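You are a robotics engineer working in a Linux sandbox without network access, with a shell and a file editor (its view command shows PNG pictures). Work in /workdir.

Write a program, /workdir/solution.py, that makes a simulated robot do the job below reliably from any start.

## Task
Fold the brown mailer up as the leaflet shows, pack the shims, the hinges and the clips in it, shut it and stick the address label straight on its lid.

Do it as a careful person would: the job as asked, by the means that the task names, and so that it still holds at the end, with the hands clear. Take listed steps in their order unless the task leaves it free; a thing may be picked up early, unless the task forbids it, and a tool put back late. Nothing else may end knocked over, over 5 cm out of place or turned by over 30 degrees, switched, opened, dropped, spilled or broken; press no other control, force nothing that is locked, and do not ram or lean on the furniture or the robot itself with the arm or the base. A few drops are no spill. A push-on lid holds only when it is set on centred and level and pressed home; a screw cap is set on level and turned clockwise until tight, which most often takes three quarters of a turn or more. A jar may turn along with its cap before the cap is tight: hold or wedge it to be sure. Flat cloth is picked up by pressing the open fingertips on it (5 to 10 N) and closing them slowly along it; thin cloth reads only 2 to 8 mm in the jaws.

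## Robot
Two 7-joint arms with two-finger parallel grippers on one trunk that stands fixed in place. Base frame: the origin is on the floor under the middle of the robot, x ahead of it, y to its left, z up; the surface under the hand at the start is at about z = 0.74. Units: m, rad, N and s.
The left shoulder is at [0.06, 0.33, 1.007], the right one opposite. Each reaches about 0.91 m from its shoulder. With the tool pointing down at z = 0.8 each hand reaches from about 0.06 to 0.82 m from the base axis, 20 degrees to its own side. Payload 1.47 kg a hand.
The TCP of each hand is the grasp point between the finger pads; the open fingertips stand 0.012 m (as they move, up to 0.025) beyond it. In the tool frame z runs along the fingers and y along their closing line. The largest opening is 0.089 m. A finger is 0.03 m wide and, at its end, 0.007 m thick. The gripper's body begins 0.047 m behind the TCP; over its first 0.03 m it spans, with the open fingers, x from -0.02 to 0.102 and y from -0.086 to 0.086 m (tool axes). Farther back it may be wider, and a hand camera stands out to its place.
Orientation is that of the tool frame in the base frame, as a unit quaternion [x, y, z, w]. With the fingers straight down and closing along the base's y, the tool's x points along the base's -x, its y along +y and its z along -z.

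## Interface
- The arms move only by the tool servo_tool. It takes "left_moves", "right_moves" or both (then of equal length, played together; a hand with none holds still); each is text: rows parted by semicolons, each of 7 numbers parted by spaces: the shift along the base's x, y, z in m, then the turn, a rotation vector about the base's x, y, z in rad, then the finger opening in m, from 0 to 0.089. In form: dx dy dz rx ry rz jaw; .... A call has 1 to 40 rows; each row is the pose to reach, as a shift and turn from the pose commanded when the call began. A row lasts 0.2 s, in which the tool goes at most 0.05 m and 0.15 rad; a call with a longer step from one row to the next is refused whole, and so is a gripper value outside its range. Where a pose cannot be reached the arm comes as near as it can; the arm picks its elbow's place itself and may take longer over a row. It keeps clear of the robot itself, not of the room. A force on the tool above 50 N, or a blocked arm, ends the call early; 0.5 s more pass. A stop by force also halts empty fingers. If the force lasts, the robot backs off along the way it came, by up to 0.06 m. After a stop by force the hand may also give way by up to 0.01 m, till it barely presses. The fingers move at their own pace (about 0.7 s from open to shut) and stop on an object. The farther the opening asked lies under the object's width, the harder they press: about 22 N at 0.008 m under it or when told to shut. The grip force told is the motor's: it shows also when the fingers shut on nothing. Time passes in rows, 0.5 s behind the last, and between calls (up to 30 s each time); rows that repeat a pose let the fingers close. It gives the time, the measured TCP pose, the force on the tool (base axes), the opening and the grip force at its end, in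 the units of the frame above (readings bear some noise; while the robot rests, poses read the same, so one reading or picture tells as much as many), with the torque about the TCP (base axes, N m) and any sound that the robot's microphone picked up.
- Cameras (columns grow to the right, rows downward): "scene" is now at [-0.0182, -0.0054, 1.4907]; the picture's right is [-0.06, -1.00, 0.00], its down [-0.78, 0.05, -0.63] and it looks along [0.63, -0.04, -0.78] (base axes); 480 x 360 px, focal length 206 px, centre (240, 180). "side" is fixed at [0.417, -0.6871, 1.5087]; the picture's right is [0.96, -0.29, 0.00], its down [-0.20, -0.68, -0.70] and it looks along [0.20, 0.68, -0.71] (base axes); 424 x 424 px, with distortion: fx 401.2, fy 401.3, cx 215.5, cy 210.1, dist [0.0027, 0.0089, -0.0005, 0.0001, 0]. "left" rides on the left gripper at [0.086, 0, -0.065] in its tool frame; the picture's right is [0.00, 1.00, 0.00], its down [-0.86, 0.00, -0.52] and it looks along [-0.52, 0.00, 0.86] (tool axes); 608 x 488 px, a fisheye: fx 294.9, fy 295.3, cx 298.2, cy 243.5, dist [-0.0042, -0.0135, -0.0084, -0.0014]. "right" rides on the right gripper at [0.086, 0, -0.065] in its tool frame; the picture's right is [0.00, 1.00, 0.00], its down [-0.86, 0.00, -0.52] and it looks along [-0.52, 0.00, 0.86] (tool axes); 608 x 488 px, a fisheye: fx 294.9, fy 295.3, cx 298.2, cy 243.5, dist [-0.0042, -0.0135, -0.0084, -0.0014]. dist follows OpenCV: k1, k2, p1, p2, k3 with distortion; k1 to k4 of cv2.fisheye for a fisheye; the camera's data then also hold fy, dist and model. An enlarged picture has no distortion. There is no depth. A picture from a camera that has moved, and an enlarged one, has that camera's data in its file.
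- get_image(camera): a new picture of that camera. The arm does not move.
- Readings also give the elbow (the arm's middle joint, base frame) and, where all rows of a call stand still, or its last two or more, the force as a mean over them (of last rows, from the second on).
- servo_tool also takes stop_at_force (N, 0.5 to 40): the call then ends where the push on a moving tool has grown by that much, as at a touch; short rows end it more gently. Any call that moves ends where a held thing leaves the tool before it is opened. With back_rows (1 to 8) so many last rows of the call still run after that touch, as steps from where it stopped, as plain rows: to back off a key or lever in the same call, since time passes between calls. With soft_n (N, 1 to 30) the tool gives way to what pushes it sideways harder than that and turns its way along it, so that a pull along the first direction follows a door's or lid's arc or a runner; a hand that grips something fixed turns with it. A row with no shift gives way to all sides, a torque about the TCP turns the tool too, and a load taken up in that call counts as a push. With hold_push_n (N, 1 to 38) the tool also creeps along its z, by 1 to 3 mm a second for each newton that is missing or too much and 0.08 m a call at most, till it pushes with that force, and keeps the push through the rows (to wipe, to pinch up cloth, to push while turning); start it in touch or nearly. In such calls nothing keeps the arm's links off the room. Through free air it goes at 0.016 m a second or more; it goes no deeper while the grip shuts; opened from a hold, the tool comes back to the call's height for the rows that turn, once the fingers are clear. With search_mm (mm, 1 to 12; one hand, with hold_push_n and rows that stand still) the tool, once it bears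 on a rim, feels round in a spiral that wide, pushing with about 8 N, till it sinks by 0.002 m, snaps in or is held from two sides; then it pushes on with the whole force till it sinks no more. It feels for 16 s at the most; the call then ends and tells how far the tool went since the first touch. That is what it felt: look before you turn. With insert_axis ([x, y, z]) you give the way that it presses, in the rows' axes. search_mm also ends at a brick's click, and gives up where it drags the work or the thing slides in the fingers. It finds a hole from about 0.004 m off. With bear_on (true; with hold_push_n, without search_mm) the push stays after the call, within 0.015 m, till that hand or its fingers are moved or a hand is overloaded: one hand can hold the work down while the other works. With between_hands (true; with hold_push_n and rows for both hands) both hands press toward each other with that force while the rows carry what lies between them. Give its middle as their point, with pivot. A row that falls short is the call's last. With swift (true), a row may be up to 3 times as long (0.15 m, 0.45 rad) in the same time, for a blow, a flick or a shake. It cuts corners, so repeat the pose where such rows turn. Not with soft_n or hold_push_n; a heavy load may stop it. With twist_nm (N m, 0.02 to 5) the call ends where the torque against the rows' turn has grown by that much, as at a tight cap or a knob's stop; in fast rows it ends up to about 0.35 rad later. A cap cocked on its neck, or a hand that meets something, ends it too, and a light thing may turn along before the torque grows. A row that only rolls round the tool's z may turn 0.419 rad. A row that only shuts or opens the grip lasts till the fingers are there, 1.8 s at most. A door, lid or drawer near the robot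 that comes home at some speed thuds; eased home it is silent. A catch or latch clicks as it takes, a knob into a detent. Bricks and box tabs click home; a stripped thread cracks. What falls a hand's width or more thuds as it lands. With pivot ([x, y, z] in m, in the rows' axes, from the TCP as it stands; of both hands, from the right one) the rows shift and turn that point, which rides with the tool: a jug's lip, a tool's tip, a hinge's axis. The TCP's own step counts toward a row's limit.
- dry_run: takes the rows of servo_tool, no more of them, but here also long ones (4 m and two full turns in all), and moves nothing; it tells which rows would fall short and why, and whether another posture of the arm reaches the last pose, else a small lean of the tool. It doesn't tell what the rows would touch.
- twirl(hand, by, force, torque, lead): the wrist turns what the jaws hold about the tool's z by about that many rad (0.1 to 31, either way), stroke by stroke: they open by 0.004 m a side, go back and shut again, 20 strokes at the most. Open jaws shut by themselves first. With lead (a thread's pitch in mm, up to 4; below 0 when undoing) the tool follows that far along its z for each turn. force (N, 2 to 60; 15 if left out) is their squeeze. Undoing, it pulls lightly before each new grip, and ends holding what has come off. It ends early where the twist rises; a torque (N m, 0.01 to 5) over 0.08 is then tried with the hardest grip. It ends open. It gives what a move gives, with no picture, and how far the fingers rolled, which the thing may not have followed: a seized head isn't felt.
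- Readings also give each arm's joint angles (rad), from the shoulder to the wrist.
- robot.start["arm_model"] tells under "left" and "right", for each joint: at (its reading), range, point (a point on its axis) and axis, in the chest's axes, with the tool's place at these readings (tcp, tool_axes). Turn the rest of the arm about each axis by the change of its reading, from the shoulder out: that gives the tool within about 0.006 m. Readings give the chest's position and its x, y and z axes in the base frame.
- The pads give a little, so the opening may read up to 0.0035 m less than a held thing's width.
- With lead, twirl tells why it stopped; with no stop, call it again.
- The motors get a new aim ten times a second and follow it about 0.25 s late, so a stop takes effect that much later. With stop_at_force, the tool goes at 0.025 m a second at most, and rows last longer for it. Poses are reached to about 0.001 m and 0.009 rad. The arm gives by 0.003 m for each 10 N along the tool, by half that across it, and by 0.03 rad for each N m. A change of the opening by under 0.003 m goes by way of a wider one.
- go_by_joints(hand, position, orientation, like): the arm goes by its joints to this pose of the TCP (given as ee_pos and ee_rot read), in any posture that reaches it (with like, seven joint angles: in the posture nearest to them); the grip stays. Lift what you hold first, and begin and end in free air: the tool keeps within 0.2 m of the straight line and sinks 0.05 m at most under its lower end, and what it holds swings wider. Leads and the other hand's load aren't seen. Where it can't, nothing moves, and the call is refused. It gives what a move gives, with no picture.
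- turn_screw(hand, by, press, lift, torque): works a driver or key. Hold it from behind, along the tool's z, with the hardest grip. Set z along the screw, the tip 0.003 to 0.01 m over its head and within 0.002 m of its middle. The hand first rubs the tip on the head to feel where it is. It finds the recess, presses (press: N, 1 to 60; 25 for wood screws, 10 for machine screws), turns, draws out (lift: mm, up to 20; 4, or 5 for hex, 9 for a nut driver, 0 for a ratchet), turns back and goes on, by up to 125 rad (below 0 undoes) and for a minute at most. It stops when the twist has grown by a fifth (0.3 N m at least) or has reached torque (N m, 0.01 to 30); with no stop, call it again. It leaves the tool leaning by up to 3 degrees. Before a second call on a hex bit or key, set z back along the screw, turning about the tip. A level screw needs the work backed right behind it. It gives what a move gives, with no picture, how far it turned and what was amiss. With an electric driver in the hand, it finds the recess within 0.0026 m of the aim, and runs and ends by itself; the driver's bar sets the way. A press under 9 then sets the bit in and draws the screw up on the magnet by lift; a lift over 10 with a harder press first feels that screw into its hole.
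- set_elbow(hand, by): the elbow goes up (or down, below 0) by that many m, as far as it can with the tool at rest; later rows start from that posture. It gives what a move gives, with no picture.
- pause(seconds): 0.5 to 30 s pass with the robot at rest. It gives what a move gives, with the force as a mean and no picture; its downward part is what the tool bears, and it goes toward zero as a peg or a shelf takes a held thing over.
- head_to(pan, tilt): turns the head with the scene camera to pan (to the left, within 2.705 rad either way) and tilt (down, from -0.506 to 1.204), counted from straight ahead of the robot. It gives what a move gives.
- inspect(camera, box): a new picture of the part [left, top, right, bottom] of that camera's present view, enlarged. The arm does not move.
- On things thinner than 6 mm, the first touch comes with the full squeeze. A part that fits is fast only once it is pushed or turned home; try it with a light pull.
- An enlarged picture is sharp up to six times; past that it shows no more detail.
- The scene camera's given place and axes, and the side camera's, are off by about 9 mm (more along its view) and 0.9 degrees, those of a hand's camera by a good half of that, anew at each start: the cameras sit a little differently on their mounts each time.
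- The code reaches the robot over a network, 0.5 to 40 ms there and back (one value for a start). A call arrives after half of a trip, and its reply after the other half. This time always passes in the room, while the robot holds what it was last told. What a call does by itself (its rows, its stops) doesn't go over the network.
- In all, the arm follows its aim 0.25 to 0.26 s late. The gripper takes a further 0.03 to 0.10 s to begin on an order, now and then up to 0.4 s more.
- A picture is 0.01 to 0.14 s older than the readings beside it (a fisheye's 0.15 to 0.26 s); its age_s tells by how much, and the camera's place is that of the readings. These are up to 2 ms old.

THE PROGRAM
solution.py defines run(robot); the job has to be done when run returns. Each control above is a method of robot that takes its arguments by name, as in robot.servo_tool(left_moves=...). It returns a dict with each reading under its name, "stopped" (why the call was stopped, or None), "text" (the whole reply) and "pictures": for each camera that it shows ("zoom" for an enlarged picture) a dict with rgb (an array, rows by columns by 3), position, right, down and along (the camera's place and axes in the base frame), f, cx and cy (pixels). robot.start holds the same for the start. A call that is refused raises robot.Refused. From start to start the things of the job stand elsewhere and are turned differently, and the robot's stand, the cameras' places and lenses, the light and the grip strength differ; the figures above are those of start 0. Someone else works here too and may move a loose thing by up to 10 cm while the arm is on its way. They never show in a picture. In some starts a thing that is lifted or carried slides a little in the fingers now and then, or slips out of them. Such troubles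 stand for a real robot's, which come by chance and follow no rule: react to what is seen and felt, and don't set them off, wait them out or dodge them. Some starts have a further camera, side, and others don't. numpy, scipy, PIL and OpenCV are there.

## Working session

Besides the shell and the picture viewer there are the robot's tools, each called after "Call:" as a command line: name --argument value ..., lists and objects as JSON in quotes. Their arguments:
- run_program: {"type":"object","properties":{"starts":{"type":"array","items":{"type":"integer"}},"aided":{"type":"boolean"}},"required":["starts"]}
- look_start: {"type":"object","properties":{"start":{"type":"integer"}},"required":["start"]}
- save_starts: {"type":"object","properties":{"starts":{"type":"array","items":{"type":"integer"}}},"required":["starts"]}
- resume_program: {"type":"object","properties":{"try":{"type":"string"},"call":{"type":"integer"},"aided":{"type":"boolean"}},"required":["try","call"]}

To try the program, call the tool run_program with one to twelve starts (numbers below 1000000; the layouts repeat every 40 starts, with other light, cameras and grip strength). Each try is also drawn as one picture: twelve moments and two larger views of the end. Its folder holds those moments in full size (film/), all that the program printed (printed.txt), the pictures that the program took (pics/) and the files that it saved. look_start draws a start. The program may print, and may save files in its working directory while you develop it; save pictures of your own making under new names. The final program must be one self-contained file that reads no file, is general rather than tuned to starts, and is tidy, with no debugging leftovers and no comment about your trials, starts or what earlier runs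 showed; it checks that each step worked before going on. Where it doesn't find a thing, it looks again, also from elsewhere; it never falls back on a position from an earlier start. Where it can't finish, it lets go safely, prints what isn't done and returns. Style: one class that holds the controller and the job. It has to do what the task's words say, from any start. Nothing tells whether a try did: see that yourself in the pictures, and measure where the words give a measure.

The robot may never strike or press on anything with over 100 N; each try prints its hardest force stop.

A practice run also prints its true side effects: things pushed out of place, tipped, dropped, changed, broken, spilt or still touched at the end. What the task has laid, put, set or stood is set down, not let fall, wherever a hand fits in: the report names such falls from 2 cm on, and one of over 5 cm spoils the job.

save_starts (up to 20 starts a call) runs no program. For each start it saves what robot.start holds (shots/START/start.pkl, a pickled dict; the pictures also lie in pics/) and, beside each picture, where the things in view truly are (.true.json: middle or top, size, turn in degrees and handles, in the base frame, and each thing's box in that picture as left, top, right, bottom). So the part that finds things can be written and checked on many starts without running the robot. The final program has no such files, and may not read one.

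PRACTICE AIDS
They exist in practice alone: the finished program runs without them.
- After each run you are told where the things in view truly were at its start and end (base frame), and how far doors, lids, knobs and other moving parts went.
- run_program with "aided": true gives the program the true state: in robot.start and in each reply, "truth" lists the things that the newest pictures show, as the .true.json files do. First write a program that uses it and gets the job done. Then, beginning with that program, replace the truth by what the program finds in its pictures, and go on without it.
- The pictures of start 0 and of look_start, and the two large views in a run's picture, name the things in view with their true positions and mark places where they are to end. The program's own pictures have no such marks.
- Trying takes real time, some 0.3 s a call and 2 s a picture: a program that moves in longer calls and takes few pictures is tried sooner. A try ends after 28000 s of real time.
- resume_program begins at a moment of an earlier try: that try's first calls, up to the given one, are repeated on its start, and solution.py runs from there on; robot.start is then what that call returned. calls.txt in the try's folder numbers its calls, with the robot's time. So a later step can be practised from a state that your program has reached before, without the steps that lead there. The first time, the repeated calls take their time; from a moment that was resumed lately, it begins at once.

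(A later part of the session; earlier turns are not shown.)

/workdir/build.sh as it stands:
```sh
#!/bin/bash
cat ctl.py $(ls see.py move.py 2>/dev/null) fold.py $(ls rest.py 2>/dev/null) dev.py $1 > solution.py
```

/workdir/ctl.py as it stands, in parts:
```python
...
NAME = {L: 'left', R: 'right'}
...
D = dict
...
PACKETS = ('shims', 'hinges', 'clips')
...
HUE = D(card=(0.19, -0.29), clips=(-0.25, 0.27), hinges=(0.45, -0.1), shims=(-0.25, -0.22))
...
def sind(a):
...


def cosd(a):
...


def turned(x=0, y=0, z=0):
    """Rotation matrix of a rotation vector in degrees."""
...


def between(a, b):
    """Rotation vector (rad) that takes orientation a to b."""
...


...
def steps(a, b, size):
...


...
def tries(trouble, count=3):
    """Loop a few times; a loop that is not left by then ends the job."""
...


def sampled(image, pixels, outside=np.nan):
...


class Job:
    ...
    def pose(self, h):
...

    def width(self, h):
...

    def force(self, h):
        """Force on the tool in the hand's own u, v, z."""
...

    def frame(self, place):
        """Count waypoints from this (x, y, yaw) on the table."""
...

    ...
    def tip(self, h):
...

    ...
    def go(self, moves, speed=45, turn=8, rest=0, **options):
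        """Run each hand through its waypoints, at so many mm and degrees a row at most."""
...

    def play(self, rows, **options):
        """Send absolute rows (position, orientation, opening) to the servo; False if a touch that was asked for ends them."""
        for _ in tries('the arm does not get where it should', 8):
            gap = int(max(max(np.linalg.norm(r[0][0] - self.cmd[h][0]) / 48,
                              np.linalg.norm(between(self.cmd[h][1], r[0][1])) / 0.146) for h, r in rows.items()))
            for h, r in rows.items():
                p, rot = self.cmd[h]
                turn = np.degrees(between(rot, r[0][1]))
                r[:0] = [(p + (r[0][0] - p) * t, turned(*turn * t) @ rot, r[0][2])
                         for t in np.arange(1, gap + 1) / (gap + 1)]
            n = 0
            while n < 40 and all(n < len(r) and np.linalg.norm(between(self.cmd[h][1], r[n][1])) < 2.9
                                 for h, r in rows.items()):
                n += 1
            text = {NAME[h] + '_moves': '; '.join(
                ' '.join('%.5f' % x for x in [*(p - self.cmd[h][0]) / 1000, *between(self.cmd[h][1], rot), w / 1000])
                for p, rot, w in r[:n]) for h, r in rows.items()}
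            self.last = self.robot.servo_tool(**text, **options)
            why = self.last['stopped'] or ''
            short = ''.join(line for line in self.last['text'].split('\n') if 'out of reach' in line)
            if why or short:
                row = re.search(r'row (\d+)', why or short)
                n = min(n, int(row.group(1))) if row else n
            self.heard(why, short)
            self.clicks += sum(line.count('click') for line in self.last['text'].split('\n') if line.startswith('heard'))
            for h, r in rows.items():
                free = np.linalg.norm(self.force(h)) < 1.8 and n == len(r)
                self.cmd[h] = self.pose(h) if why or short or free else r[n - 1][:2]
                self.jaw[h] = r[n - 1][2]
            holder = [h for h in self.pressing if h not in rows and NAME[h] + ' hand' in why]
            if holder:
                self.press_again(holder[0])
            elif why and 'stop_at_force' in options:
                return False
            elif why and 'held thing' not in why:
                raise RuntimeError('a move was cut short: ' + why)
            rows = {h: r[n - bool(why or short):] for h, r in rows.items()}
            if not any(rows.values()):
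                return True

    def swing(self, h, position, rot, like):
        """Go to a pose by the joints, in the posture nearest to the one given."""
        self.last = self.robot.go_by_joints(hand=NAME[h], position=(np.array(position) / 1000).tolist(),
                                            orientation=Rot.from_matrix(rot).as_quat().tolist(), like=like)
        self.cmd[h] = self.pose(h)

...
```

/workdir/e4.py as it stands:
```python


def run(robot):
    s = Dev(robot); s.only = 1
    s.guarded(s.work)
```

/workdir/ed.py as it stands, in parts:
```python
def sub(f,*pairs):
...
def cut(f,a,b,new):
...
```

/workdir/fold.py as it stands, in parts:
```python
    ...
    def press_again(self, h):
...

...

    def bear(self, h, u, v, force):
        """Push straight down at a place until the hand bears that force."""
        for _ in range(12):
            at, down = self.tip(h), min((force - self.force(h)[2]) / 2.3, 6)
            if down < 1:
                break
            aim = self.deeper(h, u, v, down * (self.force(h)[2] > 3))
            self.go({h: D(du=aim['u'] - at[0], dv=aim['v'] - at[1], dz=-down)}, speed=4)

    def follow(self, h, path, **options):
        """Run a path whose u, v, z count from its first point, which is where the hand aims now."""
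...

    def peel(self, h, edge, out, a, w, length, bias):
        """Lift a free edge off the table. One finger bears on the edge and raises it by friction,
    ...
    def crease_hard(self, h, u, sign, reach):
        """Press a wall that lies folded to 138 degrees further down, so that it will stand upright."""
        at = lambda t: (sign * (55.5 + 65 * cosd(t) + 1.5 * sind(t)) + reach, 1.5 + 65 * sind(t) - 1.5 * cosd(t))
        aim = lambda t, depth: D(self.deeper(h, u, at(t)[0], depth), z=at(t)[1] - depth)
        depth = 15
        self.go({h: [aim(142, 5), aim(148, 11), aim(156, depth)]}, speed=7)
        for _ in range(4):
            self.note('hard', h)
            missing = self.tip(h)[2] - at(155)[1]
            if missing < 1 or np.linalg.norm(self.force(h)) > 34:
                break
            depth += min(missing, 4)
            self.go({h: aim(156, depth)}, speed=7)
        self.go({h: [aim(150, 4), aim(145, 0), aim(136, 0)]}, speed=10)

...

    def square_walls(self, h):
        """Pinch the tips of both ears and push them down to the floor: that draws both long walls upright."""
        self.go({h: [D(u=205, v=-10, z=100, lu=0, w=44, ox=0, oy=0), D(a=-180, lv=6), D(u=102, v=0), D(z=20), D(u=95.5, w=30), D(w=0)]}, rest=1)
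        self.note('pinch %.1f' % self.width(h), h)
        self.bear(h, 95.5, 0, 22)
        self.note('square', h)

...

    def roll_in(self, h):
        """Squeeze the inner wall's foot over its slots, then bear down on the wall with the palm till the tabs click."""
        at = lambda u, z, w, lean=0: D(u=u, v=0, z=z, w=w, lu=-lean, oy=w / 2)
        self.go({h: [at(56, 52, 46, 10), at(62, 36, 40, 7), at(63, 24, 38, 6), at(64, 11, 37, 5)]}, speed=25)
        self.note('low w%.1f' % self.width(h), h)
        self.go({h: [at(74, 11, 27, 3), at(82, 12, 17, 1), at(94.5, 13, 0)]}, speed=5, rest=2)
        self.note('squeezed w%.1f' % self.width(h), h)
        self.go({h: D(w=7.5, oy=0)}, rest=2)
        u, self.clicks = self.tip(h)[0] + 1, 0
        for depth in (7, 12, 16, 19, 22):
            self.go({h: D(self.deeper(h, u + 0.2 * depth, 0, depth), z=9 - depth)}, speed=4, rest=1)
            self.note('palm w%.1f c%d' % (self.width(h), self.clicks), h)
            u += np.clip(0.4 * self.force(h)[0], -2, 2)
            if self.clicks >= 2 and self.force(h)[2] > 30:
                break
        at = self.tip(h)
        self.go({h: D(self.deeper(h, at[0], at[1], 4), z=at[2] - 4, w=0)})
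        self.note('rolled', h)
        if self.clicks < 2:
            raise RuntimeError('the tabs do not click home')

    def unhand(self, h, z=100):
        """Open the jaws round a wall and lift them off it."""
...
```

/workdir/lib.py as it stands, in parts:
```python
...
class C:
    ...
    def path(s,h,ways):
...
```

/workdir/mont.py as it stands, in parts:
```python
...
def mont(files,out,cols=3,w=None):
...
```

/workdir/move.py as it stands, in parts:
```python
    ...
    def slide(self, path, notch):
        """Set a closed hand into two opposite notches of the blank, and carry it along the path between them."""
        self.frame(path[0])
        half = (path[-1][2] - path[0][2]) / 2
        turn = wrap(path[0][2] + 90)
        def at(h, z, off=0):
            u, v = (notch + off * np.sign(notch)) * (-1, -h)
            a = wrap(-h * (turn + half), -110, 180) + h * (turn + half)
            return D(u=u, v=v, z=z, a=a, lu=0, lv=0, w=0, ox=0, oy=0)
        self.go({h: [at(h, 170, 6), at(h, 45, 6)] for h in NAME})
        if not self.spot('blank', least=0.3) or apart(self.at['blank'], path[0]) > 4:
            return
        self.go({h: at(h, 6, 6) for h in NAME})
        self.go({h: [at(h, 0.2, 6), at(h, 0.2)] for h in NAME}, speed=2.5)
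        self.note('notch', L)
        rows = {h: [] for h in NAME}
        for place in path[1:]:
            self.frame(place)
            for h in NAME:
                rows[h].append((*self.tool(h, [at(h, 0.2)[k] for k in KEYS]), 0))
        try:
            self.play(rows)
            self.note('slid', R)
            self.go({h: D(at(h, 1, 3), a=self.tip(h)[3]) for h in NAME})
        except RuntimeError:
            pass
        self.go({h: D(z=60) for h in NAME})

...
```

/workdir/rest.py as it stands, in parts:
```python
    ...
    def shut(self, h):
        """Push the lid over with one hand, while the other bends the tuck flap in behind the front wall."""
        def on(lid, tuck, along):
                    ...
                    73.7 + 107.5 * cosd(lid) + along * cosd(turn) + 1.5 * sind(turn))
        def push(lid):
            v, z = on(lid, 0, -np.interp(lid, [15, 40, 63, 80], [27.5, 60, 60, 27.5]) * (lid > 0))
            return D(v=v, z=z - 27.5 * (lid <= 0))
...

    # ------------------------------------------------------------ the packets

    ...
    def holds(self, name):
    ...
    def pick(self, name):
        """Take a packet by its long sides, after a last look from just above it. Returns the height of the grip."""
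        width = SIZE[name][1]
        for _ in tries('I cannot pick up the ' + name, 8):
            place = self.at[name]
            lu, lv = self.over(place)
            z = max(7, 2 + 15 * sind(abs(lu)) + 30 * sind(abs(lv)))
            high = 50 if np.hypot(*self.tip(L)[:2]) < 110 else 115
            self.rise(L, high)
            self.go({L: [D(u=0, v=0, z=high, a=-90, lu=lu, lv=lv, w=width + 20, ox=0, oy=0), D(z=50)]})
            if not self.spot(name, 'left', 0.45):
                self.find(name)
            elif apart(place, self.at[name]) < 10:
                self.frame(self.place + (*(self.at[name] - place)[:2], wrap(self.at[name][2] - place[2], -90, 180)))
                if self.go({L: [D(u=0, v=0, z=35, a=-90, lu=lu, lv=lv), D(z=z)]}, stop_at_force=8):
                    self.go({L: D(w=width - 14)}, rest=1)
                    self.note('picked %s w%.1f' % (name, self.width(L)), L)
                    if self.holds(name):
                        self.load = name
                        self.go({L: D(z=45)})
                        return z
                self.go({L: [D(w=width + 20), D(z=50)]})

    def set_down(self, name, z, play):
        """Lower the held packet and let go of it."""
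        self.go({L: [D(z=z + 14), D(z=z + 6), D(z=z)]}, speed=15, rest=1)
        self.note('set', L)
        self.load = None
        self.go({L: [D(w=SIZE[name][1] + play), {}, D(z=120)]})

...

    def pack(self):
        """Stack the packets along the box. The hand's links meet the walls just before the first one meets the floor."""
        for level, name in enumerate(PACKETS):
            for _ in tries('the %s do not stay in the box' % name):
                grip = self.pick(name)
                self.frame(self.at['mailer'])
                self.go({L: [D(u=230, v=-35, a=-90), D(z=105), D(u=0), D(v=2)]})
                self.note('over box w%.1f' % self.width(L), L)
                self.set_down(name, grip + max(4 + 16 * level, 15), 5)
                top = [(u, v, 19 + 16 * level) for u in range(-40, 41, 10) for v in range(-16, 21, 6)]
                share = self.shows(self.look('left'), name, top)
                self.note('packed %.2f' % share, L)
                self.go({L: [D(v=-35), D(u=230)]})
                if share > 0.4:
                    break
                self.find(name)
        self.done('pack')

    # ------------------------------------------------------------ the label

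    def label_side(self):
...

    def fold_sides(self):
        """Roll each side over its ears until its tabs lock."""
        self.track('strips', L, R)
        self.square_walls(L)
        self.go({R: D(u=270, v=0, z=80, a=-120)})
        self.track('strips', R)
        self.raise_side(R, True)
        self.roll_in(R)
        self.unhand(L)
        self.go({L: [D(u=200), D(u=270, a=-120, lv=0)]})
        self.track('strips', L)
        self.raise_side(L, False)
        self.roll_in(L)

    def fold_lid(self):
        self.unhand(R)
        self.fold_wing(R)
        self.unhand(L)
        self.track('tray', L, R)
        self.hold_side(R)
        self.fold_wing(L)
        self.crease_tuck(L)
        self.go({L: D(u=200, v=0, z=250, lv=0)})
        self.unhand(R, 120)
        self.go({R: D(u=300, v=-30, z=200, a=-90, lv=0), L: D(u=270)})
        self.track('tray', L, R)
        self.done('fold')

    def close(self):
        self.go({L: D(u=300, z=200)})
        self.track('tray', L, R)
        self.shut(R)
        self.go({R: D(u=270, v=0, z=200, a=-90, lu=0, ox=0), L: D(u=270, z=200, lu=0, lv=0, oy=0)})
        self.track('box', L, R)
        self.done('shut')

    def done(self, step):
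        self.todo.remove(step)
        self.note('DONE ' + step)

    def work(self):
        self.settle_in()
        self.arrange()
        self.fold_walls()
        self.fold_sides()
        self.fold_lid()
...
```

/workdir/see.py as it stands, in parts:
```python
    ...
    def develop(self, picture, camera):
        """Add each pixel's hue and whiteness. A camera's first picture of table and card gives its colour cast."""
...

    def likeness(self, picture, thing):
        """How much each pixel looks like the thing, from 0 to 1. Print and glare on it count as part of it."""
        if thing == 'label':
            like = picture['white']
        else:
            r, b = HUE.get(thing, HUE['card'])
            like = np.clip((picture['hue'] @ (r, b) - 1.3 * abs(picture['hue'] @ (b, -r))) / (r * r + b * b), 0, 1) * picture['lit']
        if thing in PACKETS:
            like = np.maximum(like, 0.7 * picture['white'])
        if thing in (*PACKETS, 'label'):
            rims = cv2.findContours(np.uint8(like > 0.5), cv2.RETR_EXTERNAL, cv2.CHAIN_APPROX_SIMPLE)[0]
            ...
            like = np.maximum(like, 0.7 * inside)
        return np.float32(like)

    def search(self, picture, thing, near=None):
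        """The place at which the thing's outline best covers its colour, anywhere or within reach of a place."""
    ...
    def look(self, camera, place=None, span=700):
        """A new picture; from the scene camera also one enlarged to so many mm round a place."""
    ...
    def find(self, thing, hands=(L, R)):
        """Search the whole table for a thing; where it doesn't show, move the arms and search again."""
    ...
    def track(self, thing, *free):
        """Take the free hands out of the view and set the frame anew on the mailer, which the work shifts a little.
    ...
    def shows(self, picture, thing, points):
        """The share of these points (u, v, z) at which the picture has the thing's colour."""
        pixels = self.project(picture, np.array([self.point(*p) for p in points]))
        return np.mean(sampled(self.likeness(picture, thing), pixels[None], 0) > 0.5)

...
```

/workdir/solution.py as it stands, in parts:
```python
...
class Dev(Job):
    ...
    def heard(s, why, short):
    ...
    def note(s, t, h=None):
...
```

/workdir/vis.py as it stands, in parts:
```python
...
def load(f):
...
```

```bash
cd /workdir && grep -v "^   see" runs/079_start37/log.txt | cut -c1-200 | tail -50; grep -E "hard|stood|pinch|square" runs/07[6-9]*/log.txt | cut -c6-170
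```

```text
picked clips w52.1 t52 l 0.2 -2.1 6.7 -90 -0 -0 F[0,0,0] J[0.5,1.0,-1.8] b(402,-23 y-154 t0)
set t58 l 0.3 0.4 11.0 -90 -0 -0 F[0,-1,0] J[0.6,1.0,-1.1] b(272,-359 y156 t0)
picked shims w54.4 t75 l -1.0 0.5 7.9 -90 -0 -0 F[0,0,0] J[0.3,0.7,0.1] b(63,-325 y111 t0)
set t79 l 2.1 2.1 9.6 -90 0 0 F[0,0,-1] J[0.3,0.7,-0.3] b(63,-530 y111 t0)
picked hinges w50.6 t96 l 3.3 0.9 14.7 -90 -25 7 F[0,-1,1] J[0.8,0.8,-1.1] b(105,-299 y168 t0)
set t102 l -0.6 1.3 14.3 -90 -25 7 F[0,0,-1] J[1.0,0.7,-1.8] b(394,-382 y168 t0)
notch t120 l -152.8 -71.1 0.1 180 0 -0 F[-2,-1,2] J[0.3,1.0,0.7] b(-0,1 y-1 t0)
slid t127 r -153.1 70.2 2.9 -180 0 0 F[1,2,4] J[0.0,1.0,-1.3] b(-49,20 y-6 t0)
   ! ['right hand out of reach, approached as far as the arm can: r']  ow 14 (row 14: the arm is stretched; short by 0.009 m and 0.017 rad)
   ! ['right hand out of reach, approached as far as the arm can: r']  ow 1 (row 1: the arm is stretched; short by 0.011 m and 0.017 rad)
   ! ['right hand out of reach, approached as far as the arm can: r']  ow 1 (row 1: the arm is stretched; short by 0.009 m and 0.017 rad)
   ! ['right hand out of reach, approached as far as the arm can: r']  ow 1 (row 1: the arm is stretched; short by 0.008 m and 0.017 rad)
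   ! ['right hand out of reach, approached as far as the arm can: r']  ow 1 (row 1: the arm is stretched; short by 0.009 m and 0.0 rad)
   ! ['right hand out of reach, approached as far as the arm can: r']  ow 1 (row 1: the arm is stretched; short by 0.007 m and 0.0 rad)
   ! ['right hand out of reach, approached as far as the arm can: r']  ow 1 (row 1: the arm is stretched; short by 0.007 m and 0.0 rad)
   ! ['right hand out of reach, approached as far as the arm can: r']  ow 1 (row 1: the arm is stretched; short by 0.006 m and 0.0 rad)
['guarded:1208', 'work:1122', 'arrange:403', 'slide:351', 'go:1182', 'go:224', 'play:228', 'tries:126'] RuntimeError('the arm does not get where it should')
FAIL t152 l -160.4 -77.9 170.7 0 -0 0 F[1,0,0] J[0.0,1.0,-0.9] b(2,-0 y-0 t0)
FAIL t152 r -154.5 82.0 169.6 -180 -0 -0 F[0,0,0] J[0.2,1.6,-1.3] b(2,-0 y-0 t0)
076_start0/log.txt:hard t178 l 40.9 7.9 36.4 -90 -0 2 F[5, 3, 37] J[-0.8, 0.9, -0.5] b(8,-1 y0 t0) B=145 RBE=-13 LBE=-13 F=18
076_start0/log.txt:hard t207 l -64.9 -7.7 35.0 -180 -0 1 F[5, -7, 30] J[-1.1, 1.2, -1.7] b(0,4 y-1 t0) RFE=-11 F=144 RBE=-5 B=55 LBE=84
076_start0/log.txt:hard t208 l -64.9 -6.0 32.8 -180 -1 2 F[4, -4, 32] J[-1.2, 1.2, -1.7] b(0,4 y-1 t0) RFE=-19 F=147 RBE=-5 B=55 LBE=84
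076_start0/log.txt:hard t208 l -65.0 -4.9 31.0 -180 -1 2 F[1, -1, 33] J[-1.2, 1.2, -1.7] b(0,4 y-1 t0) RFE=-26 F=149 RBE=-5 B=55 LBE=84
076_start0/log.txt:stood t259 r 133.7 57.6 136.2 -90 -65 0 F[-1, 1, 0] J[1.3, 1.3, -2.4] b(-1,1 y0 t0) Rliwi=5 LBE=84 RBE=80
076_start0/log.txt:stood rest t261  b(-1,1 y0 t0) LBE=84 RBE=80
076_start0/log.txt:pinch 3.3 t282 l 95.4 -1.0 14.5 -180 0 6 F[1, 0, 0] J[-1.4, 1.2, -1.8] b(0,-0 y-1 t0) F=76 B=75
076_start0/log.txt:pinch 3.4 t286 l 95.5 -0.1 20.0 -180 -0 6 F[-1, 0, 3] J[-1.4, 1.2, -1.8] b(1,1 y-1 t0) F=77 B=74
076_start12/log.txt:hard t226 l 37.6 7.0 36.2 -90 -0 1 F[4, 3, 38] J[-0.8, 0.9, -0.4] b(6,-3 y0 t0) B=145 RBE=-13 LBE=-13 F=20
076_start12/log.txt:hard t256 l -65.5 -3.3 35.4 -180 -1 2 F[5, -8, 32] J[-1.2, 1.2, -1.7] b(0,3 y-0 t0) RFE=-18 F=146 RBE=-5 B=61
076_start12/log.txt:hard t256 l -65.8 -1.7 33.5 -180 -1 2 F[4, -4, 33] J[-1.2, 1.2, -1.7] b(0,3 y-0 t0) RFE=-25 F=149 RBE=-5 B=61
076_start12/log.txt:hard t257 l -65.3 -0.5 31.1 -180 -1 3 F[1, 2, 33] J[-1.2, 1.2, -1.7] b(0,3 y-0 t0) RFE=-32 F=151 RBE=-5 B=61
076_start12/log.txt:stood t307 r 130.6 61.4 132.6 -90 -66 0 F[0, 1, -1] J[1.3, 1.3, -2.4] b(-1,-0 y0 t0) Rliwi=3 RBE=81
076_start12/log.txt:stood rest t309  b(-1,-0 y0 t0) RBE=81
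076_start12/log.txt:pinch 3.3 t335 l 95.7 0.8 16.0 -180 -0 6 F[0, 0, 0] J[-1.4, 1.2, -1.8] b(0,-0 y-0 t0) F=78 B=75
076_start12/log.txt:pinch 3.1 t339 l 96.3 -1.1 17.1 -180 -0 6 F[0, 0, 0] J[-1.4, 1.2, -1.8] b(-1,-2 y-0 t0) F=79 B=75
076_start16/log.txt:hard t244 l 42.2 7.4 34.1 -90 -1 2 F[5, 0, 35] J[-0.8, 0.9, -0.4] b(23,33 y-9 t0) li=56 RBE=-12 B=144 LBE=-12
076_start16/log.txt:hard t295 l -67.9 -6.4 34.7 -180 -1 1 F[8, -9, 31] J[-1.2, 1.3, -2.0] b(2,4 y-1 t0) RFE=-13 F=145 B=58 Rliwi=14 li=24 LBE=80
076_start16/log.txt:hard t296 l -67.9 -4.9 32.8 -180 -1 2 F[3, -4, 31] J[-1.2, 1.3, -2.0] b(2,4 y-1 t0) RFE=-21 F=147 B=58 Rliwi=14 li=24 LBE=80
076_start16/log.txt:hard t297 l -67.8 -4.0 31.0 -180 -1 2 F[2, -1, 30] J[-1.2, 1.3, -2.0] b(2,4 y-1 t0) RFE=-27 F=149 B=58 Rliwi=14 li=24 LBE=80
076_start16/log.txt:stood t347 r 130.3 60.3 136.0 -90 -66 0 F[0, 0, 1] J[1.6, 1.4, -2.5] b(0,0 y-0 t0) Rliwi=18 LBE=80 li=24 Lliwi=57
076_start16/log.txt:stood rest t350  b(0,0 y-0 t0) LBE=80 Rliwi=16 Lliwi=56
076_start16/log.txt:pinch 4.9 t373 l 93.0 2.8 29.7 -180 0 9 F[3, -1, 19] J[-1.4, 1.3, -2.1] b(11,20 y10 t1) LFE=75 LBE=81 Lliwi=55 F=78 B=66 li=35
076_start16/log.txt:pinch 3.5 t378 l 94.7 4.3 30.1 -180 0 8 F[2, -2, 17] J[-1.4, 1.3, -2.1] b(12,11 y6 t1) LFE=76 LBE=79 Lliwi=52 F=74 B=63 li=36
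076_start37/log.txt:hard t242 l 40.3 3.7 36.7 -90 -0 1 F[9, 0, 38] J[-0.7, 0.9, -0.5] b(6,-7 y-0 t0) B=144 RBE=-12 LBE=-12 F=16
076_start37/log.txt:hard t270 l -65.1 -5.8 36.5 -180 -1 1 F[4, -7, 31] J[-1.1, 1.2, -1.7] b(1,3 y-1 t0) RFE=-12 F=144 RBE=-5 B=60
076_start37/log.txt:hard t271 l -65.1 -4.5 34.7 -180 -1 2 F[0, -2, 32] J[-1.1, 1.2, -1.7] b(1,3 y-1 t0) RFE=-20 F=147 RBE=-5 B=60
076_start37/log.txt:hard t271 l -65.4 -5.2 31.5 -180 -1 2 F[0, 0, 33] J[-1.1, 1.2, -1.7] b(1,3 y-1 t0) RFE=-26 F=149 RBE=-5 B=60
076_start37/log.txt:hard t272 l -65.1 -5.3 29.4 -180 -1 2 F[0, 0, 32] J[-1.1, 1.2, -1.7] b(1,3 y-1 t0) RFE=-32 F=151 RBE=-5 B=60
076_start37/log.txt:stood t318 r 137.4 54.6 135.7 -90 -66 -0 F[0, 0, 0] J[1.3, 1.3, -2.4] b(-1,-2 y0 t0) Rliwi=6 LBE=84
076_start37/log.txt:stood rest t320  b(-1,-2 y0 t0) LBE=84
076_start37/log.txt:pinch 3.5 t344 l 95.1 1.3 15.3 -180 -0 6 F[0, 0, 1] J[-1.3, 1.1, -1.8] b(1,-1 y1 t0) F=79 B=74
076_start37/log.txt:pinch 3.4 t350 l 96.0 1.0 18.5 -180 -0 6 F[0, 0, 1] J[-1.3, 1.1, -1.8] b(-0,-2 y1 t0) B=74 F=80
078_start0/log.txt:hard t176 l 44.4 -2.9 13.5 -90 0 -0 F[0,0,0] J[0.3,0.7,-1.2] b(3,-4 y2 t10) F=24 B=12
078_start0/log.txt:hard t205 l -63.3 -7.9 20.5 -180 -0 0 F[1,-6,9] J[-0.2,0.8,-2.2] b(1,47 y-14 t0) F=136 B=15
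078_start12/log.txt:hard t226 l 40.7 8.4 36.8 -90 -1 1 F[4,-1,36] J[0.4,0.7,-1.2] b(3,-2 y0 t0) B=144 LBE=-12 RBE=-12 F=24
078_start12/log.txt:hard t254 l -61.4 -5.9 14.8 -180 0 -0 F[1,-2,1] J[-0.2,0.8,-2.2] b(26,148 y-38 t0) RFE=7 F=49 RBE=-4 B=62
078_start16/log.txt:hard t238 l 43.5 -1.7 14.5 -90 -0 0 F[1,-1,3] J[0.4,0.7,-1.2] b(5,-6 y3 t13) Rto=-3 F=21 B=14
078_start16/log.txt:hard t294 l -61.6 -8.5 18.0 -180 -0 0 F[3,-4,7] J[-0.3,0.8,-2.2] b(1,68 y-15 t8) Rto=-3 F=84 B=19
078_start31/log.txt:hard t206 l 39.3 9.1 37.0 -90 -1 2 F[2,5,35] J[0.4,0.7,-1.2] b(1,2 y0 t0) B=146 RBE=-16 LBE=-16 F=22
078_start31/log.txt:hard t234 l -65.5 -3.6 35.5 -180 -1 2 F[6,-9,31] J[-0.1,0.7,-2.3] b(1,4 y-1 t0) RFE=-14 F=146 RBE=-7 B=58 LBE=82
078_start31/log.txt:hard t235 l -65.5 -2.1 33.6 -180 -1 2 F[6,-8,33] J[-0.1,0.7,-2.3] b(1,4 y-1 t0) RFE=-22 F=148 RBE=-7 B=58 LBE=82
078_start31/log.txt:stood t286 r 131.4 58.0 133.2 -90 -66 0 F[0,1,2] J[1.0,1.1,-2.2] b(-0,-0 y-0 t0) Rliwi=5 LBE=82 RBE=81
078_start31/log.txt:stood rest t289  b(-0,-0 y-0 t0) LBE=82 RBE=81
078_start31/log.txt:pinch 3.4 t312 l 96.0 0.6 20.6 -180 -0 6 F[0,0,0] J[0.4,0.5,-2.9] b(-0,1 y-1 t0) F=75 B=76
078_start37/log.txt:hard t214 l 42.0 9.9 36.6 -90 -1 1 F[2,3,34] J[0.3,0.7,-1.2] b(1,-0 y0 t0) B=144 RBE=-13 LBE=-13 F=21
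078_start37/log.txt:hard t215 l 41.8 8.2 34.0 -90 -1 2 F[3,1,36] J[0.3,0.7,-1.2] b(1,-0 y0 t0) B=147 LBE=-21 RBE=-21 F=21
078_start37/log.txt:hard t243 l -67.4 -6.9 34.7 -180 -0 2 F[5,-11,32] J[-0.3,0.8,-2.2] b(0,3 y-1 t0) RFE=-12 F=145 RBE=-9 B=64 LBE=86
078_start37/log.txt:stood t294 r 131.4 61.1 136.6 -90 -66 0 F[1,-1,0] J[1.3,1.3,-2.4] b(-1,-1 y0 t0) LBE=86 LFE=86 RBE=83
078_start37/log.txt:stood rest t297  b(-1,-1 y0 t0) LBE=86 LFE=86 RBE=83
078_start37/log.txt:pinch 3.4 t320 l 95.9 0.7 20.9 -180 -0 6 F[-1,0,0] J[-0.9,0.7,-2.1] b(1,-1 y1 t0) B=78 F=71
079_start0/log.txt:hard t206 l 39.7 9.2 37.6 -90 -1 2 F[2,3,36] J[0.4,0.7,-1.2] b(0,2 y-1 t0) B=146 RBE=-17 LBE=-17 F=24
079_start0/log.txt:hard t235 l -66.2 -3.1 36.4 -180 -1 2 F[5,-9,31] J[-0.2,0.8,-2.2] b(0,3 y-1 t0) RFE=-14 F=146 RBE=-7 B=60 LBE=86
079_start0/log.txt:hard t236 l -66.0 -1.8 34.7 -180 -1 2 F[3,-6,32] J[-0.2,0.7,-2.2] b(0,3 y-1 t0) RFE=-22 F=148 RBE=-7 B=60 LBE=86
079_start0/log.txt:hard t237 l -66.1 -0.3 32.0 -180 -1 3 F[2,-1,32] J[-0.2,0.7,-2.2] b(0,3 y-1 t0) RFE=-29 F=151 RBE=-7 B=60 LBE=86
079_start0/log.txt:hard t238 l -66.3 0.5 30.8 -180 -2 3 F[0,-1,30] J[-0.2,0.7,-2.2] b(0,3 y-1 t0) RFE=-35 F=152 RBE=-7 B=60 LBE=86
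079_start0/log.txt:stood t289 r 132.7 59.1 133.4 -90 -66 -0 F[1,1,0] J[1.3,1.3,-2.4] b(-1,0 y0 t0) Rliwi=4 LBE=86 RBE=82
079_start0/log.txt:stood rest t291  b(-1,0 y0 t0) LBE=86 RBE=82
079_start0/log.txt:pinch 3.2 t316 l 95.5 -0.2 20.5 -180 0 6 F[0,-1,0] J[-0.9,0.7,-2.0] b(0,1 y-0 t0) F=78 B=76
079_start0/log.txt:square t320 l 97.0 -1.7 7.4 -180 -0 7 F[4,-2,21] J[-0.9,0.7,-2.0] b(-2,0 y-0 t0) F=92
079_start0/log.txt:square t343 l 94.2 0.8 5.4 -180 -0 7 F[2,-1,20] J[-0.9,0.7,-2.0] b(-0,3 y-0 t0) Rin=7 Rliwi=-4 Rto=26 F=92 Rou=76
079_start12/log.txt:hard t247 l 39.6 12.2 36.3 -90 -1 1 F[3,3,35] J[0.3,0.7,-1.2] b(1,2 y-1 t0) B=145 RBE=-14 LBE=-14 F=25
079_start12/log.txt:hard t278 l -67.8 -6.1 34.9 -180 -1 1 F[6,-10,32] J[-0.3,0.8,-2.2] b(0,2 y-1 t0) RFE=-14 F=146 RBE=-6 B=58 LBE=83
079_start12/log.txt:hard t278 l -67.8 -5.0 33.3 -180 -1 2 F[5,-9,32] J[-0.3,0.7,-2.2] b(0,2 y-1 t0) RFE=-22 F=148 RBE=-6 B=58 LBE=83
079_start12/log.txt:hard t279 l -68.0 -3.9 31.3 -180 -1 2 F[3,-5,30] J[-0.3,0.7,-2.2] b(0,2 y-1 t0) RFE=-29 F=150 RBE=-6 B=58 LBE=83
079_start12/log.txt:stood t333 r 132.2 55.9 135.6 -90 -66 0 F[1,1,0] J[1.3,1.4,-2.5] b(-1,-0 y0 t0) Rliwi=7 LBE=83 RBE=83
079_start12/log.txt:stood rest t336  b(-1,-0 y0 t0) LBE=83 RBE=83
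079_start12/log.txt:pinch 3.1 t359 l 97.0 -0.7 18.9 -180 -0 6 F[1,1,0] J[-0.8,0.7,-2.1] b(-1,0 y-0 t0) F=76 B=75
079_start12/log.txt:square t364 l 96.5 -0.7 4.4 -180 -0 7 F[1,2,21] J[-0.9,0.6,-2.0] b(-1,0 y-0 t0)
079_start12/log.txt:square t389 l 94.8 0.4 4.5 -180 -1 6 F[-8,4,23] J[-0.9,0.6,-2.0] b(-0,3 y0 t0) Rin=9 Rto=38 Rou=70
```

```bash
cd /workdir && cat > tmp/k1.py <<'EOF'
import pickle, numpy as np, sys
sys.path.insert(0,'.')
from PIL import Image
k=pickle.load(open('runs/079_start12/kept.pkl','rb'))
fs=[]
for i,p in enumerate(k['kept']):
    if p['camera']=='left' and p['t']>490:
        print(i,p['t']); Image.fromarray(p['rgb']).save('tmp/kk%d.png'%i); fs.append('tmp/kk%d.png'%i)
from mont import mont
mont(fs,'tmp/m.png',4,400)
EOF
python3 tmp/k1.py
```

```text
14 492.4
15 507.9
18 523.4
19 536.4
20 541.9
21 556.4
22 562.8
23 578.5
```

View /workdir/tmp/m.png

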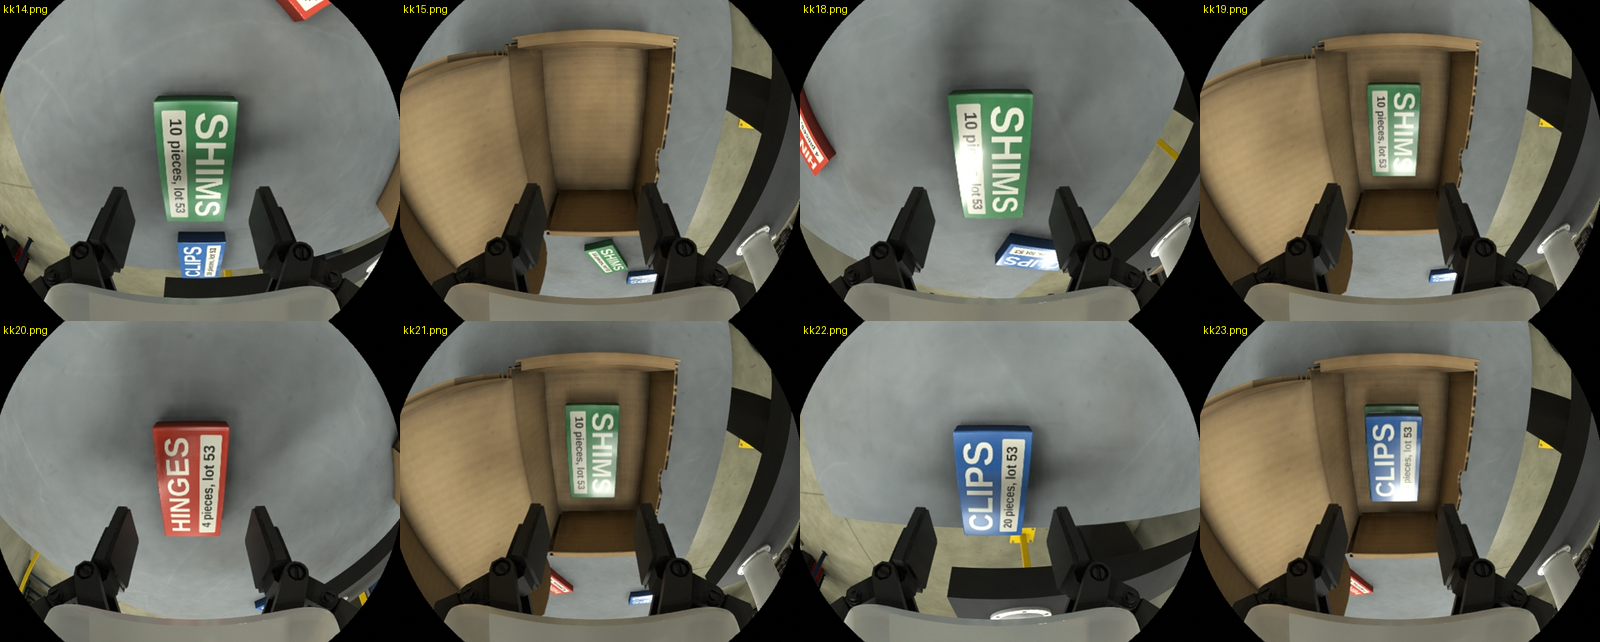

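```bash
cd /workdir && cp ctl.py tmp/ctl79.py && cp fold.py tmp/fold79.py && cp rest.py tmp/rest79.py && cp see.py tmp/see79.py && cat > tmp/ed80.py <<'EOF'
import sys; sys.path.insert(0,'.')
from ed import *
cut('ctl.py','    def play(self','    def swing(', '''    def play(self, rows, **options):
        """Send absolute rows (position, orientation, opening) to the servo.
        False if they end early, at a touch that was asked for or because the load has slipped out."""
        stalls = 0
        while any(rows.values()):
            gap = int(max(max(np.linalg.norm(r[0][0] - self.cmd[h][0]) / 48,
                              np.linalg.norm(between(self.cmd[h][1], r[0][1])) / 0.146) for h, r in rows.items()))
            for h, r in rows.items():
                p, rot = self.cmd[h]
                turn = np.degrees(between(rot, r[0][1]))
                r[:0] = [(p + (r[0][0] - p) * t, turned(*turn * t) @ rot, r[0][2])
                         for t in np.arange(1, gap + 1) / (gap + 1)]
            n = 0
            while n < 40 and all(n < len(r) and np.linalg.norm(between(self.cmd[h][1], r[n][1])) < 2.9
                                 for h, r in rows.items()):
                n += 1
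            text = {NAME[h] + '_moves': '; '.join(
                ' '.join('%.5f' % x for x in [*(p - self.cmd[h][0]) / 1000, *between(self.cmd[h][1], rot), w / 1000])
                for p, rot, w in r[:n]) for h, r in rows.items()}
            self.last = self.robot.servo_tool(**text, **options)
            why, lines = self.last['stopped'] or '', self.last['text'].split('\\n')
            short = ''.join(line for line in lines if 'out of reach' in line)
            if why or short:
                row = re.search(r'row (\\d+)', why or short)
                n = min(n, int(row.group(1))) if row else n
            self.heard(why, short)
            self.clicks += sum(line.count('click') for line in lines if line.startswith('heard'))
            for h, r in rows.items():
                free = np.linalg.norm(self.force(h)) < 1.8 and n == len(r)
                self.cmd[h] = self.pose(h) if why or short or free else r[n - 1][:2]
                self.jaw[h] = r[n - 1][2]
            holder = [h for h in self.pressing if h not in rows and NAME[h] + ' hand' in why]
            if self.load and not self.holds(self.load):
                self.load = None
                return False
            if holder:
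                self.press_again(holder[0])
            elif why and 'stop_at_force' in options:
                return False
            elif why and 'held thing' not in why:
                raise RuntimeError('a move was cut short: ' + why)
            far = any(float(m) + 0.1 * float(rad) > 0.02 for m, rad in re.findall(r'short by ([\\d.]+) m and ([\\d.]+) rad', short))
            stalls += bool(why or short) * (1 if why or far else 0.25)
            if stalls > 6:
                raise RuntimeError('the arm does not get where it should')
            rows = {h: r[n - bool(why or far):] for h, r in rows.items()}
        return True

''')
sub('move.py','[at(h, 170, 6), at(h, 45, 6)]','[at(h, 125, 6), at(h, 45, 6)]')
sub('fold.py','''    def bear(self, h, u, v, force):
        """Push straight down at a place until the hand bears that force."""
        for _ in range(12):
            at, down = self.tip(h), min((force - self.force(h)[2]) / 2.3, 6)
''','''    def bear(self, h, u, v, force, lowest=-20):
        """Push straight down at a place until the hand bears that force or has come that low."""
        for _ in range(12):
            at = self.tip(h)
            down = min((force - self.force(h)[2]) / 2.3, at[2] - lowest, 6)
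''',
"np.linalg.norm(self.force(h)) > 34:","self.force(h)[2] > 34.5:")
cut('fold.py','    def square_walls(','    def roll_in(','''    def pinch_ears(self, h):
        """Pinch the tips of both ears, and hold the blank down by them. Pushed further, they draw the long walls upright."""
        self.go({h: [D(u=205, v=-10, z=100, lu=0, w=44, ox=0, oy=0), D(a=-180, lv=6), D(u=102, v=0), D(z=20), D(u=95.5, w=30), D(w=0)]}, rest=1)
        self.note('pinch %.1f' % self.width(h), h)
        if not 1.5 < self.width(h) < 8:
            raise RuntimeError('the ears are not in the jaws')
        z = self.tip(h)[2]
        self.bear(h, 95.5, 0, 12, z - 5)
        self.note('bearing', h)
        return z

    def side_edge(self, k):
        """Where the hand leads a rising side, from flat (k = 0) to upright with its top turned in (k = 4)."""
        outer, top = (np.interp(k, range(5), x) for x in ([4, 10, 30, 60, 88], [1, 6, 20, 35, 45]))
        both = outer + top
        r = 78 - np.interp(both, [40, 90, 130], [0, 8, 18])
        way = D(u=98.3 + 72 * cosd(outer) + r * cosd(both),
                z=72 * sind(outer) + r * sind(both) - np.interp(both, [5, 40, 90, 110], [0, 10, 5, 0]))
        if k <= 2:
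            return D(way, lv=np.interp(both, [5, 40], [-9.3, 0]))
        t = k / 2 - 1
        w = 52 + 23 * t
        return D(way, v=29 * (1 - t), a=-90 - 90 * t, lu=-18 * t, lv=7 * t, w=w, ox=15 * (1 - t), oy=w / 2 + 3.3 * (1 + t))

    def raise_side(self, h):
        """Swing a side most of the way up, turning the hand so that its jaws will straddle the wall."""
        self.peel(h, (250.5, 0), (1, 0), -90, 52, 150, 1)
        self.follow(h, [self.side_edge(k) for k in steps(0, 2, 0.25)])
        self.note('up', h)
        self.go({h: [self.side_edge(k / 3) for k in (7, 8, 9, 10)]})
        self.note('half', h)

    def tip_over(self, h):
        """Bring the side upright and start its inner wall down between the long walls."""
        self.go({h: [self.side_edge(11 / 3), self.side_edge(4), D(u=54, z=84, w=58, oy=29)]})
        self.note('over', h)
        self.go({h: D(u=56, z=52, w=46, lu=-10, oy=23)}, speed=25)
        self.note('between', h)

''')
sub('fold.py',"[at(56, 52, 46, 10), at(62, 36, 40, 7)","[at(62, 36, 40, 7)",
"""        self.go({h: D(w=7.5, oy=0)}, rest=2)
""","""        if not 6.5 < self.width(h) < 13:
            raise RuntimeError('a side does not roll in')
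        self.go({h: D(w=7.5, oy=0)}, rest=2)
""")
cut('rest.py','    def fold_sides(','    def fold_lid(','''    def fold_sides(self):
        """Roll each side over its ears until its tabs lock. The inner wall only fits between walls that do not lean inward."""
        self.track('strips', L, R)
        z = self.pinch_ears(L)
        self.go({R: D(u=270, v=0, z=80, a=-120)})
        self.track('strips', R)
        self.raise_side(R)
        self.bear(L, 95.5, 0, 22, z - 8)
        self.note('nearly square', L)
        self.tip_over(R)
        self.bear(L, 95.5, 0, 22)
        self.note('square', L)
        self.roll_in(R)
        self.unhand(L)
        self.go({L: [D(u=200), D(u=270, a=-120, lv=0)]})
        self.track('strips', L)
        self.raise_side(L)
        self.tip_over(L)
        self.roll_in(L)

''')
cut('rest.py','        def push(lid):','    # ------------------------------------------------------------ the packets','''        def push(lid, lever):
            v, z = on(lid, 0, (lever - 107.5) * (lid > 0))
            return D(v=v, z=z + (lever - 107.5) * (lid <= 0))
        guide = lambda *at: D(zip('vz', on(*at)))
        self.go({h: [D(u=200, v=60, z=260, w=0), D(u=30, v=150, a=0, lu=-15, lv=0, ox=-15, oy=0), D(z=122)],
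                 -h: [D(u=200, v=-100, z=200, w=0), D(u=10, v=-100, z=80, a=-90, lu=-15, lv=55, ox=0, oy=4), D(v=-59, z=45)]})
        self.note('behind', h)
        self.go({h: [push(t, 80) for t in steps(-45, 15, 10)]}, speed=15)
        self.note('15', h)
        self.go({h: [push(t, 88) for t in (22, 29, 36)]}, speed=8)
        self.note('wings in', h)
        self.go({-h: [D(v=-115, z=85), D(v=-130, z=160)]})
        self.go({h: [push(t, 92) for t in steps(44, 76, 8)]}, speed=10)
        self.note('creased', h)
        self.go({h: [push(60, 85), push(45, 70), push(36, 52)]}, speed=15)
        self.note('back', h)
        self.go({-h: guide(36, 45, 48)})
        self.go({h: [push(t, 47.5) for t in (40, 44, 48, 50)],
                 -h: [guide(40, 60, 48), guide(44, 80, 46), guide(48, 100, 45), guide(50, 116, 45)]}, speed=10)
        self.note('bent', -h)
        self.go({h: [push(55, 47.5), push(63, 47.5)], -h: [guide(55, 116, 42), guide(63, 113, 34)]}, speed=8)
        self.note('tuck in', -h)
        self.go({-h: [D(dv=-20, dz=8), D(u=60, v=-130, z=150)]})
        self.note('off', h)
        self.go({h: [push(70, 61), push(78, 76), push(86, 80)]}, speed=10)
        self.note('down', h)
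        self.go({h: push(97, 80)}, speed=3)
        self.note('pressed', h)
        self.go({h: [push(86, 80), D(z=190)]}, speed=20)
        self.note('shut')

''')
sub('rest.py','''                        self.go({L: D(z=45)})
                        return z
''','''                        if self.go({L: D(z=45)}):
                            return z
''','''        self.go({L: [D(z=z + 14), D(z=z + 6), D(z=z)]}, speed=15, rest=1)
        self.note('set', L)
''','''        if self.load:
            self.go({L: [D(z=z + 14), D(z=z + 6), D(z=z)]}, speed=15, rest=1)
        self.note('set', L)
''')
cut('rest.py','    def pack(self):','    # ------------------------------------------------------------ the label','''    def pack(self):
        """Stack the packets along the box. The hand's links meet the walls just before the first one meets the floor."""
        for level, name in enumerate(PACKETS):
            inside = list(itertools.product(range(-80, 81, 4), range(-44, 45, 4), [19 + 16 * level]))
            for _ in tries('the %s do not get into the box' % name, 6):
                grip = self.pick(name)
                self.frame(self.at['mailer'])
                self.go({L: [D(u=230, v=-35, a=-90), D(z=105), D(u=0), D(v=2)]})
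                self.note('over box w%.1f' % self.width(L), L)
                self.set_down(name, grip + max(4 + 16 * level, 15), 5)
                self.go({L: [D(v=-35), D(u=0, a=-90, lu=0, lv=0)]})
                share = self.shows(self.look('left'), name, inside)
                self.note('packed %.2f' % share, L)
                self.go({L: D(u=230)})
                if share > 0.03:
                    break
                self.find(name)
        self.done('pack')

''')
cut('rest.py','    def close(self):','    def done(','''    def close(self):
        """Shut the lid, and look from the side that it stays down."""
        above = list(itertools.product([-85], range(-30, 21, 5), (95, 105)))
        self.go({L: D(u=300, z=200)})
        for _ in tries('the lid does not stay shut'):
            self.track('tray', L, R)
            self.shut(R)
            self.go({R: D(u=170, v=0, z=190, a=90, lu=-15, w=89, ox=0), L: D(u=270, z=200, lu=0, lv=0, oy=0)})
            share = self.shows(self.look('right'), 'card', above)
            self.note('ajar %.2f' % share)
            self.go({R: D(u=270, z=200, a=0, lu=0)})
            if share < 0.25:
                break
        self.track('box', L, R)
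        self.done('shut')

''')
cut('see.py','    def likeness(','        if thing in PACKETS:\n            like = np.maximum','''    def tint(self, picture, thing):
        """How much each pixel has the thing's colour, from 0 to 1."""
        if thing == 'label':
            return np.float32(picture['white'])
        r, b = HUE.get(thing, HUE['card'])
        like = (picture['hue'] @ (r, b) - 1.3 * abs(picture['hue'] @ (b, -r))) / (r * r + b * b)
        return np.float32(np.clip(like, 0, 1) * picture['lit'])

    def likeness(self, picture, thing):
        """The thing's tint, with the print and the glare on it filled in."""
        like = self.tint(picture, thing)
''')
sub('see.py',"sampled(self.likeness(picture, thing), pixels[None], 0)","sampled(self.tint(picture, thing), pixels[None], 0)")
EOF
python3 tmp/ed80.py && ./build.sh e4.py && cat > tmp/k2.py <<'EOF'
import pickle, numpy as np, sys, itertools
sys.path.insert(0,'.')
import solution as S
k=pickle.load(open('runs/079_start12/kept.pkl','rb'))
j=S.Job.__new__(S.Job); j.mount=k['mount']; j.grey=k['grey']
for i,lev in ((15,0),(19,0),(21,1),(23,2)):
    p=j.develop(k['kept'][i],'left'); j.frame(p['at']['mailer'])
    inside = list(itertools.product(range(-80, 81, 4), range(-44, 45, 4), [19 + 16 * lev]))
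    print(i,[round(j.shows(p,n,inside),3) for n in S.PACKETS])
EOF
python3 tmp/k2.py
```

```text
15 [np.float64(0.0), np.float64(0.0), np.float64(0.0)]
19 [np.float64(0.104), np.float64(0.0), np.float64(0.0)]
21 [np.float64(0.112), np.float64(0.0), np.float64(0.0)]
23 [np.float64(0.016), np.float64(0.0), np.float64(0.091)]
```

```bash
cd /workdir && sed -i 's/if share > 0.03:/if share > 0.025:/' rest.py && ./build.sh e4.py && python3 -c "import solution" && python3 -m pyflakes solution.py 2>/dev/null
```

```text
(no output)
```

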